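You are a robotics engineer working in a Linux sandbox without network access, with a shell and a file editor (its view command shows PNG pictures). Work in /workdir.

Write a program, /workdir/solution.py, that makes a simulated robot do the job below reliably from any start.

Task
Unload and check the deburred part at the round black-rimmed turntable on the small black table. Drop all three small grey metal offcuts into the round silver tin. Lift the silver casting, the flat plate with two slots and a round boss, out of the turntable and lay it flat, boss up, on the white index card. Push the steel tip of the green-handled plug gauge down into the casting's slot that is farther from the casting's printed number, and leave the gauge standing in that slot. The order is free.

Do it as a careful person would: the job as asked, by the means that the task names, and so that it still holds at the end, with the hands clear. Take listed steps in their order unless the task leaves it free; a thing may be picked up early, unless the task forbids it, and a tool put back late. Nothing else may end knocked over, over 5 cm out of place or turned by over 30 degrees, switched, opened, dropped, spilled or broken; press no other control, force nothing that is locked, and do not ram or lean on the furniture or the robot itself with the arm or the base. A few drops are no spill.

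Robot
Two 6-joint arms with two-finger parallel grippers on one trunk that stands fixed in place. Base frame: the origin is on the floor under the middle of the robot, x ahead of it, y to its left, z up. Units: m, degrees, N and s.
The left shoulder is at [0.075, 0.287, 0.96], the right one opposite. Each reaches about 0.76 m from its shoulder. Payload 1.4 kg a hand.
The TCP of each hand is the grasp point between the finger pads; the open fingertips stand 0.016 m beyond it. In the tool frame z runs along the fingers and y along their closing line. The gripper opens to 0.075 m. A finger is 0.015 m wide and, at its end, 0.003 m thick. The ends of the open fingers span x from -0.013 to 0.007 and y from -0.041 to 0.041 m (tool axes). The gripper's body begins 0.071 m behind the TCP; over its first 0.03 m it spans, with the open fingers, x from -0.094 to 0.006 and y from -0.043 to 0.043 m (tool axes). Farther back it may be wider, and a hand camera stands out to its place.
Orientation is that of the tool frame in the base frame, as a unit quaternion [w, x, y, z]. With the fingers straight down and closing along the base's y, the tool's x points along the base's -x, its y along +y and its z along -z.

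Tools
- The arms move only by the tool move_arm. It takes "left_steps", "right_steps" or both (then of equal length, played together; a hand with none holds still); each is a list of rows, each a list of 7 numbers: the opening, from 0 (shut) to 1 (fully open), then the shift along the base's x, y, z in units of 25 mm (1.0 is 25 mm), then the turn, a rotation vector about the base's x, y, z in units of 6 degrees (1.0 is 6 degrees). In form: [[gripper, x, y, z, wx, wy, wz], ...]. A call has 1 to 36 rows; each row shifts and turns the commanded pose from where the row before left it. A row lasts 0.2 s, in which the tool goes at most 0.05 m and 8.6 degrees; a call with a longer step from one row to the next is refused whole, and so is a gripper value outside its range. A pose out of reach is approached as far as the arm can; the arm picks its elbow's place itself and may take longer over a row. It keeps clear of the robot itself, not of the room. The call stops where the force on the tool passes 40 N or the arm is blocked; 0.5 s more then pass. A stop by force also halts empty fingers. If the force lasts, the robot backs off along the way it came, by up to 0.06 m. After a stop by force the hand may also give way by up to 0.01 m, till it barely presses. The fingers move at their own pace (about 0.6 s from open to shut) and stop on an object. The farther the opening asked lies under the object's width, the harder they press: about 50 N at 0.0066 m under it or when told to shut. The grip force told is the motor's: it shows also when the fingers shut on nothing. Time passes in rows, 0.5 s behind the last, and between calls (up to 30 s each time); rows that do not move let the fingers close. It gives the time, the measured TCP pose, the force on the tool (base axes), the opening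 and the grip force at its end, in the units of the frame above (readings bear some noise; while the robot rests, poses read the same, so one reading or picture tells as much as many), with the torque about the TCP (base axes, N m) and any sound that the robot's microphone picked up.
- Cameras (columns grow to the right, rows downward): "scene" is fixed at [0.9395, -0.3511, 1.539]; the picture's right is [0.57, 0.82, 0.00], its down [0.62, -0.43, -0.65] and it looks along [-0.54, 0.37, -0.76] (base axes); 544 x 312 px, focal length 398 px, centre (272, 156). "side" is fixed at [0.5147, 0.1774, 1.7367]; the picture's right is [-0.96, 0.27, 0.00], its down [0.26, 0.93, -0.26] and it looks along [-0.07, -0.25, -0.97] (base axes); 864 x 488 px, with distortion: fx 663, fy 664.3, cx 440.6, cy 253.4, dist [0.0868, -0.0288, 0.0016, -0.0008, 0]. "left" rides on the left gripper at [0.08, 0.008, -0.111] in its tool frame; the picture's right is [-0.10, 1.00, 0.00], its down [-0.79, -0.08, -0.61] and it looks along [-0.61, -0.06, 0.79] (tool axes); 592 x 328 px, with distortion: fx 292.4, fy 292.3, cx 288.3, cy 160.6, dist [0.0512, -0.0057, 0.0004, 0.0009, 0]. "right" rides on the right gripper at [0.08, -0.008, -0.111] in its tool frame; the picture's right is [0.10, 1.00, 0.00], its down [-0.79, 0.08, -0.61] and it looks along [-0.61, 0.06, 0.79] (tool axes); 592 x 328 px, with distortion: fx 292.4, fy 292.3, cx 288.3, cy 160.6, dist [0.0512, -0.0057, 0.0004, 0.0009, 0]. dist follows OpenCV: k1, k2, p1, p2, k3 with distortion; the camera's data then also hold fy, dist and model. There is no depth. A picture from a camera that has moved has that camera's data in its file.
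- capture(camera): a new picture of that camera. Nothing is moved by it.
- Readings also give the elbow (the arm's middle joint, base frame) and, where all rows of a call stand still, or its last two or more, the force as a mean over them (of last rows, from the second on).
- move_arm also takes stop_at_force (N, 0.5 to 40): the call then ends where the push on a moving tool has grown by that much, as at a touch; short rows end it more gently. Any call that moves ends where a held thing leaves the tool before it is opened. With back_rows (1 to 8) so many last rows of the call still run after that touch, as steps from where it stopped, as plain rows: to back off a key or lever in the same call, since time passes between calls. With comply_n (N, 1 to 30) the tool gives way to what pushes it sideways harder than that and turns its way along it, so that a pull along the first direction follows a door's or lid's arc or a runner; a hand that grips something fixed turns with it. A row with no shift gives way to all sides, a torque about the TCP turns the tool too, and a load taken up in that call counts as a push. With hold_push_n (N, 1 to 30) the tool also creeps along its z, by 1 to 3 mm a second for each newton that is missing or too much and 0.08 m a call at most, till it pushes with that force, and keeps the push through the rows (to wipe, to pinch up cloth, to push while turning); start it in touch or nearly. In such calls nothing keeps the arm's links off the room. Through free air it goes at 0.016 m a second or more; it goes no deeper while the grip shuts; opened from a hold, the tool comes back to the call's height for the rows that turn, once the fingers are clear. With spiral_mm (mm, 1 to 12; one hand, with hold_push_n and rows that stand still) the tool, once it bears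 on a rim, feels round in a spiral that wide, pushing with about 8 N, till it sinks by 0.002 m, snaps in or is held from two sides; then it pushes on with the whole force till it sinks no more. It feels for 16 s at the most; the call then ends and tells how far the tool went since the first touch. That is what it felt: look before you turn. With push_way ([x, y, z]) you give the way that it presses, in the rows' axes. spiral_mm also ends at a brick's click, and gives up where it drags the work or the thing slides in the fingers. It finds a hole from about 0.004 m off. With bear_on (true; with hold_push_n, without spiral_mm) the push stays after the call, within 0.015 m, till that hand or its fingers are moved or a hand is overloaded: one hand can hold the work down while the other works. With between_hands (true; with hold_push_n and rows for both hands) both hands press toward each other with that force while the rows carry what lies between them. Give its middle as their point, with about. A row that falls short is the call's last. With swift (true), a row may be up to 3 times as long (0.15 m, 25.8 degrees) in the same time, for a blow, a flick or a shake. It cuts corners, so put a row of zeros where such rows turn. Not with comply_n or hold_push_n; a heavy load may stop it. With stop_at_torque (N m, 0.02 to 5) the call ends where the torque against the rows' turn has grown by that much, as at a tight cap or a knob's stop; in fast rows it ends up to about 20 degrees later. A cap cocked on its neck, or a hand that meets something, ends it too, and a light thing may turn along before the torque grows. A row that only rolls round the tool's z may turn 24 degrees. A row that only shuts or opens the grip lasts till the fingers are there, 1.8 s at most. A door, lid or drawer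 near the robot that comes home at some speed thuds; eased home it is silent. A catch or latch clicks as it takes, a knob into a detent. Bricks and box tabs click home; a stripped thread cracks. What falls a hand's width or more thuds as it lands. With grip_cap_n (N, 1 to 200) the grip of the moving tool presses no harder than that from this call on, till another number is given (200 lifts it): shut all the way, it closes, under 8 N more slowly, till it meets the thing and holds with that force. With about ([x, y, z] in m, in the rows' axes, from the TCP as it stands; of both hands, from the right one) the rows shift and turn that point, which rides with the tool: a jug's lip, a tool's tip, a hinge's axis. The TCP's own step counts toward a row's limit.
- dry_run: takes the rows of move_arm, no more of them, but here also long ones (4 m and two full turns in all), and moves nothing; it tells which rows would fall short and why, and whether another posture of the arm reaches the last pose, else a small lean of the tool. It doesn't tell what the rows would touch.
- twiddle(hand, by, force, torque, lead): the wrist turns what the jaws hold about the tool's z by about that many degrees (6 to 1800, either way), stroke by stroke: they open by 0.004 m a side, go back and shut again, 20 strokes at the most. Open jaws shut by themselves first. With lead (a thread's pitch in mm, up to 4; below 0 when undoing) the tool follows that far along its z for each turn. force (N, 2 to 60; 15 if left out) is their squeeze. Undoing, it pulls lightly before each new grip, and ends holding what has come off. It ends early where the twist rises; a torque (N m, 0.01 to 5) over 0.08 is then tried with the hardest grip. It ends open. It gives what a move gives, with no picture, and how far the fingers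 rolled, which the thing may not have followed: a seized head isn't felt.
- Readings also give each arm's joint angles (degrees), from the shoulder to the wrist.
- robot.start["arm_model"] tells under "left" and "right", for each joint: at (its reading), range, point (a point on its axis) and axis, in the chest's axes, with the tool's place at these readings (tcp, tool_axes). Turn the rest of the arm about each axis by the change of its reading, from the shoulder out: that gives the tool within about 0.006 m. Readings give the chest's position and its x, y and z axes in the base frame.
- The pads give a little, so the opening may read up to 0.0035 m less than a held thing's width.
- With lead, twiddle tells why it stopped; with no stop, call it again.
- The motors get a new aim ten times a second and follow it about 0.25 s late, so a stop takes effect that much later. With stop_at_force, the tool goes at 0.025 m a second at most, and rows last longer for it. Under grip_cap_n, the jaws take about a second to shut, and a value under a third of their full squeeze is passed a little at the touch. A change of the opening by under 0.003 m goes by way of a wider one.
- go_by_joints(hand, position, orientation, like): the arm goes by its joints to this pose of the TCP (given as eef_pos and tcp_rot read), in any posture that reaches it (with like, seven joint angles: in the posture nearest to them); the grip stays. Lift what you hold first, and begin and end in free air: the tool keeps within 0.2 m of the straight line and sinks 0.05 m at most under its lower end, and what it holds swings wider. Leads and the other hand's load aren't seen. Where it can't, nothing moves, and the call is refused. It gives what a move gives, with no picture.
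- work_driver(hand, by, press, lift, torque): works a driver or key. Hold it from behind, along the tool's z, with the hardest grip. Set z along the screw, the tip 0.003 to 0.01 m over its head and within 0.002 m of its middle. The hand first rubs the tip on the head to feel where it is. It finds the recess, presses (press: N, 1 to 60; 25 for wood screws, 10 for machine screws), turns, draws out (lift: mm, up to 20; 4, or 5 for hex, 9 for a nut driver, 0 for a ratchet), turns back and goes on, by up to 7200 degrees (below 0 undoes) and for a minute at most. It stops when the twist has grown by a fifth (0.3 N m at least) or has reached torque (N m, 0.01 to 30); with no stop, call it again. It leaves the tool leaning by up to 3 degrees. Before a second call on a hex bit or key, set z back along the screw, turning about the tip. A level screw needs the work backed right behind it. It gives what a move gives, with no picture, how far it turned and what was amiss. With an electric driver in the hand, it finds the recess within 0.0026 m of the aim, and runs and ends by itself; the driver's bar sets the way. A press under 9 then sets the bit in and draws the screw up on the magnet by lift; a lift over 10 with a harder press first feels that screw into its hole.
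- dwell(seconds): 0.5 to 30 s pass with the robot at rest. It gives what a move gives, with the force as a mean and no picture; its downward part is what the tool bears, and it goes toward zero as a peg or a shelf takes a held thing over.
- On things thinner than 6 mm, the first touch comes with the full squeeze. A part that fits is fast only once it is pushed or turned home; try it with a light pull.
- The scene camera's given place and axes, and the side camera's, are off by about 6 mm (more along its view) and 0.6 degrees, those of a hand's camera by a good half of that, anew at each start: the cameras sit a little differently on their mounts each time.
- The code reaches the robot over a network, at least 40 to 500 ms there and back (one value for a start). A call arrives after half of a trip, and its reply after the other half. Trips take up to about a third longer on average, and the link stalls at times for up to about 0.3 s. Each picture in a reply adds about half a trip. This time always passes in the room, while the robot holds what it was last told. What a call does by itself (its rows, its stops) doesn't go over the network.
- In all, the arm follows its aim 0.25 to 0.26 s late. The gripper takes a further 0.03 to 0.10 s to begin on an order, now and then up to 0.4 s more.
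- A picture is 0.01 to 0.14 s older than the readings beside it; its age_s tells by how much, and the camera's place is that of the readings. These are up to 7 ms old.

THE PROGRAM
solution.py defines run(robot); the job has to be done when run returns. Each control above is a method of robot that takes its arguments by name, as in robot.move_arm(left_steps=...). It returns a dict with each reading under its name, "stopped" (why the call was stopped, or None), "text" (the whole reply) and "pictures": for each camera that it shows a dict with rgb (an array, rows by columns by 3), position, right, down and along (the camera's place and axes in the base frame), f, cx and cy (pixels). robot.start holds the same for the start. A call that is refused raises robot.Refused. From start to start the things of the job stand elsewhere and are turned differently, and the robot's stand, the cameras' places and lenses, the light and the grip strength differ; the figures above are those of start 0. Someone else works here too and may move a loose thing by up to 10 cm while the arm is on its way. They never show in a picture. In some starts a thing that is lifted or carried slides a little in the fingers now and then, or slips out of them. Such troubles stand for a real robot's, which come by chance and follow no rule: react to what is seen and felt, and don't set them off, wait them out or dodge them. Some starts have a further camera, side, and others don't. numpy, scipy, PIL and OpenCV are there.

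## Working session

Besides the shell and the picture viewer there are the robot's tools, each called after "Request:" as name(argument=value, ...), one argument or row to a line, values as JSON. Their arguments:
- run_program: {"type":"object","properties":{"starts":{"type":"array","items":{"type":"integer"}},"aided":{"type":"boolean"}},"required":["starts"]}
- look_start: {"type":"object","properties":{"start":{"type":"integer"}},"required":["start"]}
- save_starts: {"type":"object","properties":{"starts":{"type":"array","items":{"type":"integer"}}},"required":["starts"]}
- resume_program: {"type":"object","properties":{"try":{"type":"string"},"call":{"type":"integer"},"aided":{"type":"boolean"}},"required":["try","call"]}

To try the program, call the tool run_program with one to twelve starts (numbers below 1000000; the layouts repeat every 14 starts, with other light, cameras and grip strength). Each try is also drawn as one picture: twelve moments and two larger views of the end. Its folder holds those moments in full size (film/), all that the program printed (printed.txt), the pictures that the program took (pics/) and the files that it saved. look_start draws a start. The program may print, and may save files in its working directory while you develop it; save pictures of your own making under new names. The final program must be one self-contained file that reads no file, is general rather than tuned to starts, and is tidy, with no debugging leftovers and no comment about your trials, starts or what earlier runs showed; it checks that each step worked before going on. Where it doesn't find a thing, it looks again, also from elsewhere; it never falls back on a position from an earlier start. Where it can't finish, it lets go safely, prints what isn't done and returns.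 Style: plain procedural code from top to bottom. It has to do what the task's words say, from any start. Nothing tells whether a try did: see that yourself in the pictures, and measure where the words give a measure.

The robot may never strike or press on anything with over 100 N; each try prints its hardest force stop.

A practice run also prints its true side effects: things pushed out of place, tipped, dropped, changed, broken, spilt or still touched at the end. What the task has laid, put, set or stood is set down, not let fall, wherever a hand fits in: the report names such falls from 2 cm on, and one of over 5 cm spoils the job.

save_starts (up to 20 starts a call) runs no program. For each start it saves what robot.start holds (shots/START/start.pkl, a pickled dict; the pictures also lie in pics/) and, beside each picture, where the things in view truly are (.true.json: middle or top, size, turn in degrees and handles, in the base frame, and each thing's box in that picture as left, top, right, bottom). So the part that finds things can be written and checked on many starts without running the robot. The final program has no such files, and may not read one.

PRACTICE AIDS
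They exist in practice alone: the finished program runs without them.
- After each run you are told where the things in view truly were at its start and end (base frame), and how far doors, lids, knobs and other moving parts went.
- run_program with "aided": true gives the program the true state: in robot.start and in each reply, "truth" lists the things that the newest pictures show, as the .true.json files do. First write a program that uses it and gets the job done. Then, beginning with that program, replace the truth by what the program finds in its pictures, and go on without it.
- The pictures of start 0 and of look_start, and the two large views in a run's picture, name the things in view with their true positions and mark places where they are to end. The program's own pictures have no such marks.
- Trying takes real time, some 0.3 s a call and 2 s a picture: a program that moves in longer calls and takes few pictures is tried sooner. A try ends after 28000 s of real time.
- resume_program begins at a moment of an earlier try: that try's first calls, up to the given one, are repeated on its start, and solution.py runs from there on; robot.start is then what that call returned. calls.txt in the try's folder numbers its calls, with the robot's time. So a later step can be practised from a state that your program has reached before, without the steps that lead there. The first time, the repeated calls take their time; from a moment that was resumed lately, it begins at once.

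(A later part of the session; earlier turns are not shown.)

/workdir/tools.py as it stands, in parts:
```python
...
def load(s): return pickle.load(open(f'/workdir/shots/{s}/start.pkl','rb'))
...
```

Request:
run_program(
  starts=[77,78,79,80,81,82,83],
  aided=false,
)

```text
start 77: the program ran to its end; ended at 470 s after 248 calls; force stops 0; side effects: none; picture: runs/039_start77/film.png
truly, at the start (base frame, m): sprue offcut middle [0.53, -0.113, 0.744], turned 150.0 degrees; offcut tin middle [0.534, 0.053, 0.765], turned -135.0 degrees; sprue offcut middle [0.544, -0.054, 0.744], turned -15.0 degrees; sprue offcut middle [0.589, 0.2, 0.744], turned -77.0 degrees; finished casting middle [0.69, 0.136, 0.819], turned -135.0 degrees; index card middle [0.61, -0.063, 0.741], turned -85.0 degrees; plug gauge middle [0.559, -0.18, 0.747], turned -85.0 degrees; deburred slot top [0.694, 0.168, 0.797], turned -135.0 degrees
truly, at the end (base frame, m): sprue offcut middle [0.536, 0.065, 0.752], turned -147.0 degrees; offcut tin middle [0.534, 0.053, 0.765], turned -135.0 degrees; sprue offcut middle [0.554, 0.068, 0.748], turned -82.0 degrees; sprue offcut middle [0.537, 0.048, 0.748], turned 164.0 degrees; finished casting middle [0.609, -0.065, 0.765], turned -106.0 degrees; index card middle [0.61, -0.062, 0.741], turned -85.0 degrees; plug gauge middle [0.597, -0.035, 0.785], turned 115.0 degrees; deburred slot top [0.597, -0.035, 0.742], turned -106.0 degrees
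truly, parts that move: black turntable turns from 0 (shut) to 360 (open) degrees: -0 at the start, -0 to -0 on the way, -0 at the end
Done: the offcuts are in the tin, the casting is on the card, the gauge stands in its slot.

start 78: the program ran to its end; ended at 616 s after 287 calls; force stops 0; side effects: none; picture: runs/039_start78/film.png
truly, at the start (base frame, m): sprue offcut middle [0.546, 0.017, 0.744], turned -125.0 degrees; offcut tin middle [0.498, 0.088, 0.765], turned -135.0 degrees; sprue offcut middle [0.497, -0.072, 0.744], turned 58.0 degrees; sprue offcut middle [0.523, 0.2, 0.744], turned 179.0 degrees; finished casting middle [0.654, 0.171, 0.819], turned -135.0 degrees; index card middle [0.624, -0.024, 0.741], turned 102.0 degrees; plug gauge middle [0.523, -0.145, 0.747], turned -85.0 degrees; deburred slot top [0.659, 0.204, 0.797], turned -135.0 degrees
truly, at the end (base frame, m): sprue offcut middle [0.508, 0.091, 0.748], turned -173.0 degrees; offcut tin middle [0.498, 0.088, 0.765], turned -135.0 degrees; sprue offcut middle [0.496, 0.115, 0.751], turned -43.0 degrees; sprue offcut middle [0.483, 0.087, 0.748], turned 176.0 degrees; finished casting middle [0.6, -0.026, 0.765], turned -87.0 degrees; index card middle [0.624, -0.024, 0.741], turned 102.0 degrees; plug gauge middle [0.578, 0.0, 0.785], turned 124.0 degrees; deburred slot top [0.579, -0.002, 0.742], turned -87.0 degrees
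truly, parts that move: black turntable turns from 0 (shut) to 360 (open) degrees: -0 at the start, -0 to -0 on the way, 0 at the end; console emergency stop button slides from 0 (shut) to 6 (open) mm: 0 at the start, 0 to 0 on the way, 0 at the end
Done: the offcuts are in the tin, the casting is on the card, the gauge stands in its slot.

start 79: the program ran to its end; ended at 464 s after 225 calls; force stops 0; side effects: none; picture: runs/039_start79/film.png
truly, at the start (base frame, m): sprue offcut middle [0.468, -0.102, 0.744], turned 135.0 degrees; offcut tin middle [0.428, 0.018, 0.765], turned -135.0 degrees; sprue offcut middle [0.521, -0.154, 0.744], turned 71.0 degrees; sprue offcut middle [0.413, 0.126, 0.744], turned 2.0 degrees; finished casting middle [0.584, 0.1, 0.819], turned -135.0 degrees; index card middle [0.531, -0.065, 0.741], turned -61.0 degrees; plug gauge middle [0.453, -0.216, 0.747], turned -85.0 degrees; deburred slot top [0.588, 0.133, 0.797], turned -135.0 degrees; black turntable middle [0.585, 0.101, 0.763], turned to -0.0 degrees (shut 0.0, open 360.0)
truly, at the end (base frame, m): sprue offcut middle [0.421, 0.018, 0.756], turned -154.0 degrees; offcut tin middle [0.428, 0.018, 0.765], turned -135.0 degrees; sprue offcut middle [0.429, -0.003, 0.753], turned 91.0 degrees; sprue offcut middle [0.427, 0.016, 0.748], turned -40.0 degrees; finished casting middle [0.524, -0.084, 0.765], turned -91.0 degrees; index card middle [0.531, -0.065, 0.741], turned -61.0 degrees; plug gauge middle [0.505, -0.057, 0.785], turned 121.0 degrees; deburred slot top [0.505, -0.059, 0.742], turned -91.0 degrees; black turntable middle [0.585, 0.101, 0.763], turned to -0.0 degrees (shut 0.0, open 360.0)
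truly, parts that move: black turntable turns from 0 (shut) to 360 (open) degrees: -0 at the start, -0 to -0 on the way, -0 at the end
Done: the offcuts are in the tin, the casting is on the card, the gauge stands in its slot.

start 80: the program ran to its end; ended at 490 s after 237 calls; force stops 0; side effects: none; picture: runs/039_start80/film.png
truly, at the start (base frame, m): sprue offcut middle [0.491, -0.082, 0.744], turned 38.0 degrees; offcut tin middle [0.498, 0.088, 0.765], turned -135.0 degrees; sprue offcut middle [0.519, -0.011, 0.744], turned 43.0 degrees; sprue offcut middle [0.465, 0.224, 0.744], turned 157.0 degrees; finished casting middle [0.654, 0.171, 0.819], turned -135.0 degrees; index card middle [0.575, -0.027, 0.741], turned -85.0 degrees; plug gauge middle [0.523, -0.145, 0.747], turned -85.0 degrees; deburred slot top [0.659, 0.204, 0.797], turned -135.0 degrees; black turntable middle [0.656, 0.172, 0.763], turned to -0.0 degrees (shut 0.0, open 360.0)
truly, at the end (base frame, m): sprue offcut middle [0.487, 0.059, 0.75], turned -20.0 degrees; offcut tin middle [0.498, 0.088, 0.765], turned -135.0 degrees; sprue offcut middle [0.501, 0.112, 0.748], turned -43.0 degrees; sprue offcut middle [0.497, 0.087, 0.748], turned -116.0 degrees; finished casting middle [0.577, -0.025, 0.765], turned -105.0 degrees; index card middle [0.575, -0.027, 0.741], turned -85.0 degrees; plug gauge middle [0.564, 0.002, 0.785], turned 116.0 degrees; deburred slot top [0.565, 0.005, 0.742], turned -105.0 degrees; console emergency stop button middle [0.389, 0.601, 1.13], slid to 0.0 (shut 0.0, open 0.006)
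truly, parts that move: black turntable turns from 0 (shut) to 360 (open) degrees: -0 at the start, -0 to -0 on the way, 0 at the end; console emergency stop button slides from 0 (shut) to 6 (open) mm: 0 at the start, 0 to 0 on the way, 0 at the end
Done: the offcuts are in the tin, the casting is on the card, the gauge stands in its slot.

start 81: the program ran to its end; ended at 494 s after 231 calls; force stops 0; side effects: none; picture: runs/039_start81/film.png
truly, at the start (base frame, m): sprue offcut middle [0.509, -0.227, 0.744], turned -135.0 degrees; offcut tin middle [0.499, -0.053, 0.765], turned -135.0 degrees; sprue offcut middle [0.637, -0.214, 0.744], turned -41.0 degrees; sprue offcut middle [0.523, 0.051, 0.744], turned 134.0 degrees; finished casting middle [0.654, 0.029, 0.819], turned -135.0 degrees; index card middle [0.59, -0.16, 0.741], turned -126.0 degrees; plug gauge middle [0.523, -0.287, 0.747], turned -85.0 degrees; deburred slot top [0.659, 0.062, 0.797], turned -135.0 degrees
truly, at the end (base frame, m): sprue offcut middle [0.524, -0.053, 0.748], turned 177.0 degrees; offcut tin middle [0.498, -0.053, 0.765], turned -135.0 degrees; sprue offcut middle [0.475, -0.043, 0.751], turned 127.0 degrees; sprue offcut middle [0.493, -0.054, 0.748], turned 135.0 degrees; finished casting middle [0.57, -0.162, 0.765], turned -110.0 degrees; index card middle [0.59, -0.16, 0.741], turned -126.0 degrees; plug gauge middle [0.56, -0.131, 0.785], turned 110.0 degrees; deburred slot top [0.56, -0.131, 0.742], turned -110.0 degrees
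truly, parts that move: black turntable turns from 0 (shut) to 360 (open) degrees: -0 at the start, -0 to -0 on the way, -0 at the end
Done: the offcuts are in the tin, the casting is on the card, the gauge stands in its slot.

start 82: the program ran to its end; ended at 478 s after 233 calls; force stops 0; side effects: none; picture: runs/039_start82/film.png
truly, at the start (base frame, m): sprue offcut middle [0.473, -0.191, 0.744], turned -135.0 degrees; offcut tin middle [0.463, -0.018, 0.765], turned -135.0 degrees; sprue offcut middle [0.458, -0.142, 0.744], turned -37.0 degrees; sprue offcut middle [0.496, 0.121, 0.744], turned 68.0 degrees; finished casting middle [0.619, 0.065, 0.819], turned -135.0 degrees; index card middle [0.561, -0.123, 0.741], turned 109.0 degrees; plug gauge middle [0.488, -0.251, 0.747], turned -85.0 degrees; deburred slot top [0.623, 0.098, 0.797], turned -135.0 degrees; black turntable middle [0.62, 0.066, 0.763], turned to -0.0 degrees (shut 0.0, open 360.0); console emergency stop button middle [0.354, 0.495, 1.13], slid to 0.0 (shut 0.0, open 0.006)
truly, at the end (base frame, m): sprue offcut middle [0.461, 0.003, 0.75], turned -148.0 degrees; offcut tin middle [0.463, -0.018, 0.765], turned -135.0 degrees; sprue offcut middle [0.459, -0.033, 0.752], turned 94.0 degrees; sprue offcut middle [0.469, -0.021, 0.748], turned -61.0 degrees; finished casting middle [0.549, -0.12, 0.765], turned -95.0 degrees; index card middle [0.561, -0.123, 0.741], turned 109.0 degrees; plug gauge middle [0.532, -0.093, 0.785], turned 114.0 degrees; deburred slot top [0.531, -0.094, 0.742], turned -95.0 degrees; console emergency stop button middle [0.354, 0.495, 1.13], slid to 0.0 (shut 0.0, open 0.006); black turntable middle [0.62, 0.066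, 0.763], turned to 0.0 degrees (shut 0.0, open 360.0)
truly, parts that move: black turntable turns from 0 (shut) to 360 (open) degrees: -0 at the start, -0 to -0 on the way, 0 at the end; console emergency stop button slides from 0 (shut) to 6 (open) mm: 0 at the start, 0 to 0 on the way, 0 at the end
Done: the offcuts are in the tin, the casting is on the card, the gauge stands in its slot.

start 83: the program ran to its end; ended at 629 s after 290 calls; force stops 0; side effects: none; picture: runs/039_start83/film.png
truly, at the start (base frame, m): sprue offcut middle [0.544, -0.191, 0.744], turned -135.0 degrees; offcut tin middle [0.534, -0.018, 0.765], turned -135.0 degrees; sprue offcut middle [0.531, -0.147, 0.744], turned -103.0 degrees; sprue offcut middle [0.584, 0.128, 0.744], turned 129.0 degrees; finished casting middle [0.69, 0.065, 0.819], turned -135.0 degrees; index card middle [0.636, -0.117, 0.741], turned 115.0 degrees; plug gauge middle [0.559, -0.251, 0.747], turned -85.0 degrees; deburred slot top [0.694, 0.098, 0.797], turned -135.0 degrees
truly, at the end (base frame, m): sprue offcut middle [0.557, -0.015, 0.754], turned -55.0 degrees; offcut tin middle [0.534, -0.018, 0.765], turned -135.0 degrees; sprue offcut middle [0.535, -0.019, 0.748], turned -137.0 degrees; sprue offcut middle [0.522, -0.007, 0.748], turned 141.0 degrees; finished casting middle [0.612, -0.108, 0.765], turned -105.0 degrees; index card middle [0.636, -0.117, 0.741], turned 115.0 degrees; plug gauge middle [0.599, -0.078, 0.785], turned 111.0 degrees; deburred slot top [0.599, -0.079, 0.742], turned -105.0 degrees; console emergency stop button middle [0.424, 0.495, 1.13], slid to 0.0 (shut 0.0, open 0.006)
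truly, parts that move: console emergency stop button slides from 0 (shut) to 6 (open) mm: 0 at the start, 0 to 0 on the way, 0 at the end; black turntable turns from 0 (shut) to 360 (open) degrees: -0 at the start, -0 to -0 on the way, -0 at the end
Done: the offcuts are in the tin, the casting is on the card, the gauge stands in its slot.
```

```bash
cd /workdir; cmp solution.py runs/039_start83/solution.py && cmp solution.py runs/038_start70/solution.py && echo same; python3 - <<'E'
import glob,json,cv2,numpy as np
ends={70:(.559,-.133),71:(.604,-.038),72:(.53,-.106),73:(.527,-.034),74:(.528,-.104),75:(.567,-.049),76:(.602,-.104),77:(.597,-.035),78:(.579,-.002),79:(.505,-.059),80:(.565,.005),81:(.56,-.131),82:(.531,-.094),83:(.599,-.079)}
tiles=[]
for s,(x,y) in ends.items():
    d=glob.glob(f'runs/03[89]_start{s}')[0]
    f=(sorted(glob.glob(d+'/pics/*_side.png')) or sorted(glob.glob(d+'/pics/*_scene.png')))[-1]
    im=cv2.imread(f); j=json.load(open(f[:-4]+'.json'))
    p=np.array([x-.01,y,.76])-j['position']; z=p@j['along']; r=int(.15*j['f']/z)
    u,v=j['cx']+j['f']*(p@j['right'])/z,j['cy']+j['f']*(p@j['down'])/z
    t=cv2.resize(cv2.getRectSubPix(im,(2*r,2*r),(float(u),float(v))),(300,300),interpolation=cv2.INTER_CUBIC)
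    cv2.putText(t,str(s),(5,20),0,.7,(0,255,255),2); tiles.append(t)
    pics=[q.split('/')[-1][:-4].split('_') for q in sorted(glob.glob(d+'/pics/*.png'))]
    print(s,''.join({'left':'l','right':'r','scene':'S','side':''}[q[1]] for q in pics if q[0]!='000'))
tiles.append(tiles[0]*0)
cv2.imwrite('v/ends.png',np.vstack([np.hstack(tiles[i:i+5]) for i in range(0,15,5)]))
E
```

```text
same
70 rrlSlSllrSrrrSrrlSllSlrSlrSlrSlrSlSrSrrSrSrSrSrrSlrSlrSlrSlrSlrSlrSlrSlrSlrSS
71 rrlSlSlrSrrrSrrrrrlllSlSlllSllSlrSlrSlrSlrSlSrSrrSrSrSrSrrSlrSlrSlrSlrSlrSlrSlrSlrSS
72 rrlSlSllrSrrrSrrlSllSlrSlrSlrSlrSlSrSrrSrSrSrSrrSlrSlrSlrSlrSlrSlrSlrSlrSS
73 rrlSlSlllSllrSrrlSllSlrSlrSlrSlrSlSrSrrSrSrSrSrrSlrSlrSlrSlrSlrSlrSlrSlrSlrSS
74 rrlSlSllrSrrrSrrlSllSlrSlrSlrSlrSrSrrSrSrSrSrrSlrSlrSlrSlrSlrSlrSlrSlrSS
75 rrlSlSllrSrrrSrSrrlSllSlrSlrSlrSlrSlSrSrSrrSrSrSrSrrSrrSlrSlrSlrSlrSlrSlrSlrSlrSlrSlrSS
76 rrlSlSllrSrrrSrrlSllSrrrlllSlSllSlrSlrSlrSlrSlSrSrrSrSrSrSrrSlrSlrSlrSlrSlrSlrSlrSlrSlrSlrSlrSlrSlrSS
77 rrlSlSllrSrrrSrrlSllSlrSlrSlrSlrSlSrSrrSrSrSrSrrSlrSlrSlrSlrSlrSlrSlrSlrSS
78 rrlSlSlrSrrrSrrrrrlllSlSlllSllSlrSlrSlrSlrSlSrSrrSrSrSrSrrSlrSlrSlrSlrSlrSlrSlrSlrSlrSlrSlrSS
79 rrlSlSlSllrSrrrSrrlSllSlrSlrSlrSlrSlSrSrrSrSrSrSrrSlrSlrSlrSlrSlrSlrSlrSlrSS
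80 rrlSlSllrSrrrSrrlSllSlrSlrSlrSlrSlSrSrrSrSrSrSrrSlrSlrSlrSlrSlrSlrSlrSlrSS
81 rrlSlSllrSrrrSrrlSllSlrSlrSlrSlrSlSrSrrSrSrSrSrrSlrSlrSlrSlrSlrSlrSlrSlrSS
82 rrlSlSllrSrrrSrrlSllSlrSlrSlrSlrSlSrSrrSrSrSrSrrSlrSlrSlrSlrSlrSlrSlrSlrSS
83 rrlSlSlrSrrrSrrrrrlllSlSlllSllSlrSlrSlrSlrSlSrSrrSrSrSrSrrSlrSlrSlrSlrSlrSlrSlrSlrSlrSlrSlrSlrSS
```

View /workdir/v/ends.png

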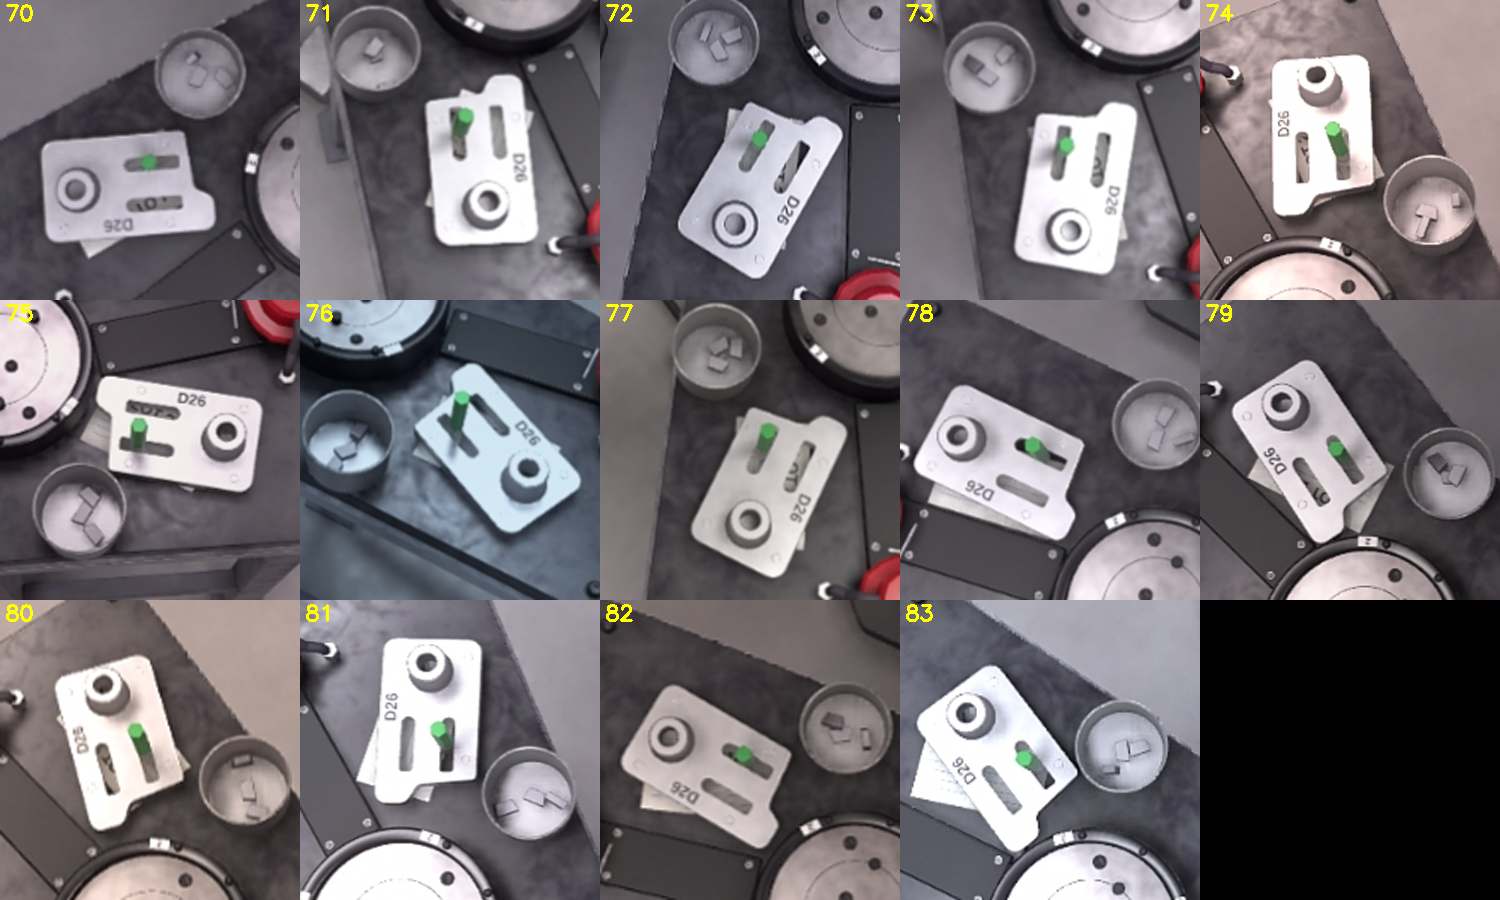

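```bash
cd /workdir && python3 - <<'E'
import glob,json,cv2,numpy as np
rows=[]
for s,x,y,idx,R in ((71,.58,.15,(0,1,2,3,4,5,6),.15),(78,.54,.17,(0,1,2,3,4,5,6),.15),(83,.58,.09,(0,1,2,3,4,5,6),.15),(76,.63,-.02,(4,5,6,7,8,9,10),.2),(75,.56,-.13,(3,4,5,6,12,13,14),.2),(79,.46,.08,(0,1,2,3,4,5,6),.15)):
    d=glob.glob(f'runs/03[89]_start{s}')[0]; fs=sorted(glob.glob(d+'/pics/*_side.png')); tiles=[]
    for k in idx:
        f=fs[k]; im=cv2.imread(f); j=json.load(open(f[:-4]+'.json'))
        p=np.array([x,y,.76])-j['position']; z=p@j['along']; r=int(R*j['f']/z)
        u,v=j['cx']+j['f']*(p@j['right'])/z,j['cy']+j['f']*(p@j['down'])/z
        t=cv2.resize(cv2.getRectSubPix(im,(2*r,2*r),(float(u),float(v))),(220,220),interpolation=cv2.INTER_AREA)
        cv2.putText(t,f'{s}:'+f.split('/')[-1][:3],(5,15),0,.5,(0,255,255),1); tiles.append(t)
    rows.append(np.hstack(tiles))
cv2.imwrite('v/seq.png',np.vstack(rows))
E
for s in 71 78 83 72; do echo $s $(sed -n 11,34p runs/03[89]_start$s/calls.txt | awk '{printf "%s%s ", $2, substr($4,1,1)}'); done
```

```text
71 63.3m 65.3m 65.7c 67.4c 68.0c 70.7m 72.2m 72.6c 76.0m 83.4m 89.9m 91.7m 92.0c 93.9c 94.5c 97.2m 98.7m 100.2m 100.5c 103.8m 105.1m 106.4m 107.7m 109.0m
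78 61.7m 63.4m 63.6c 65.5c 66.0c 68.5m 70.0m 70.2c 73.9m 79.4m 87.1m 88.8m 89.1c 91.0c 91.4c 94.0m 94.2c 97.8m 99.0m 100.2m 101.3m 102.5m 103.7m 104.9m
83 62.5m 63.7m 64.0c 66.2c 66.7c 69.3m 69.6c 73.8m 79.3m 85.8m 87.3m 89.0m 89.2c 90.9c 91.3c 93.9m 95.3m 95.6c 98.3m 99.5m 100.7m 101.9m 103.1m 104.4m
72 57.2m 58.4m 58.5c 60.2c 60.4c 62.6m 62.7c 65.9m 66.9m 68.0m 69.0m 70.0m 71.0m 72.0m 74.3m 78.6m 78.7c 83.4m 84.4m 86.9m 92.3m 98.9m 100.2m 100.2c
```

View /workdir/v/seq.png

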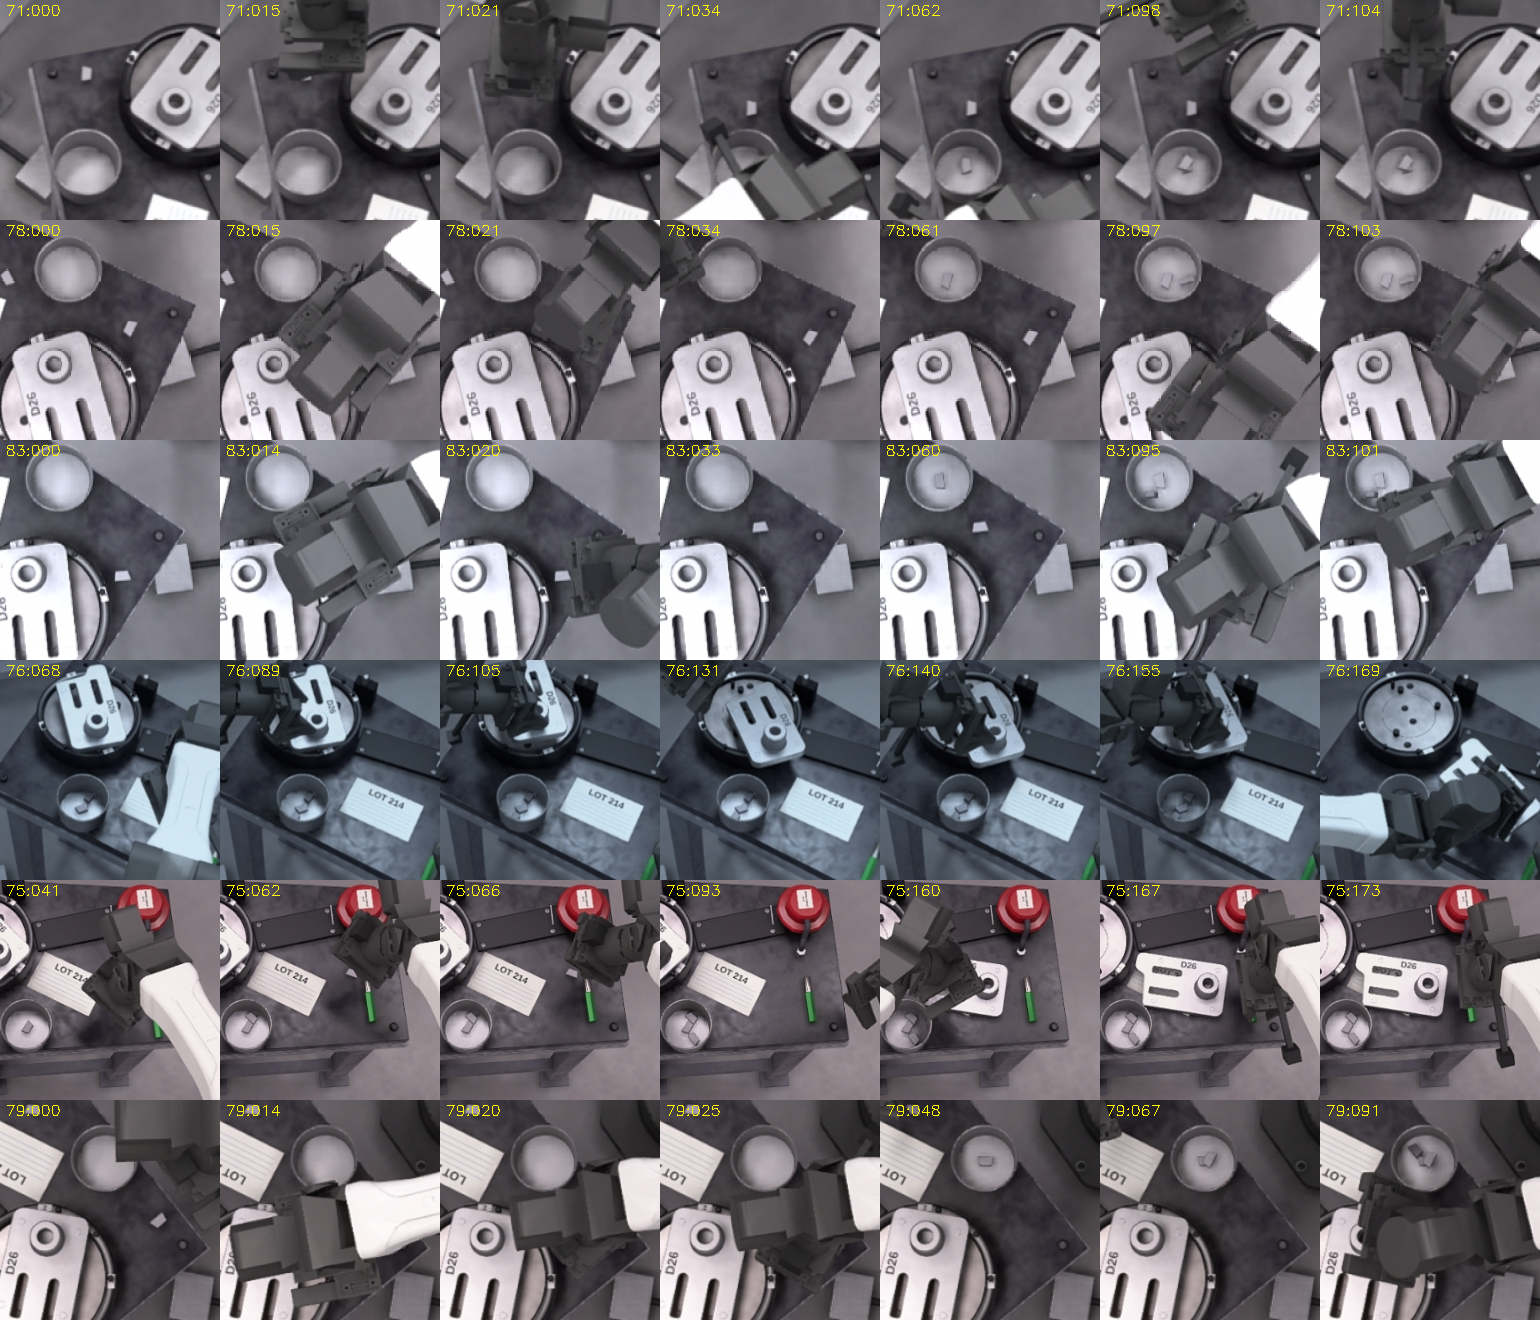

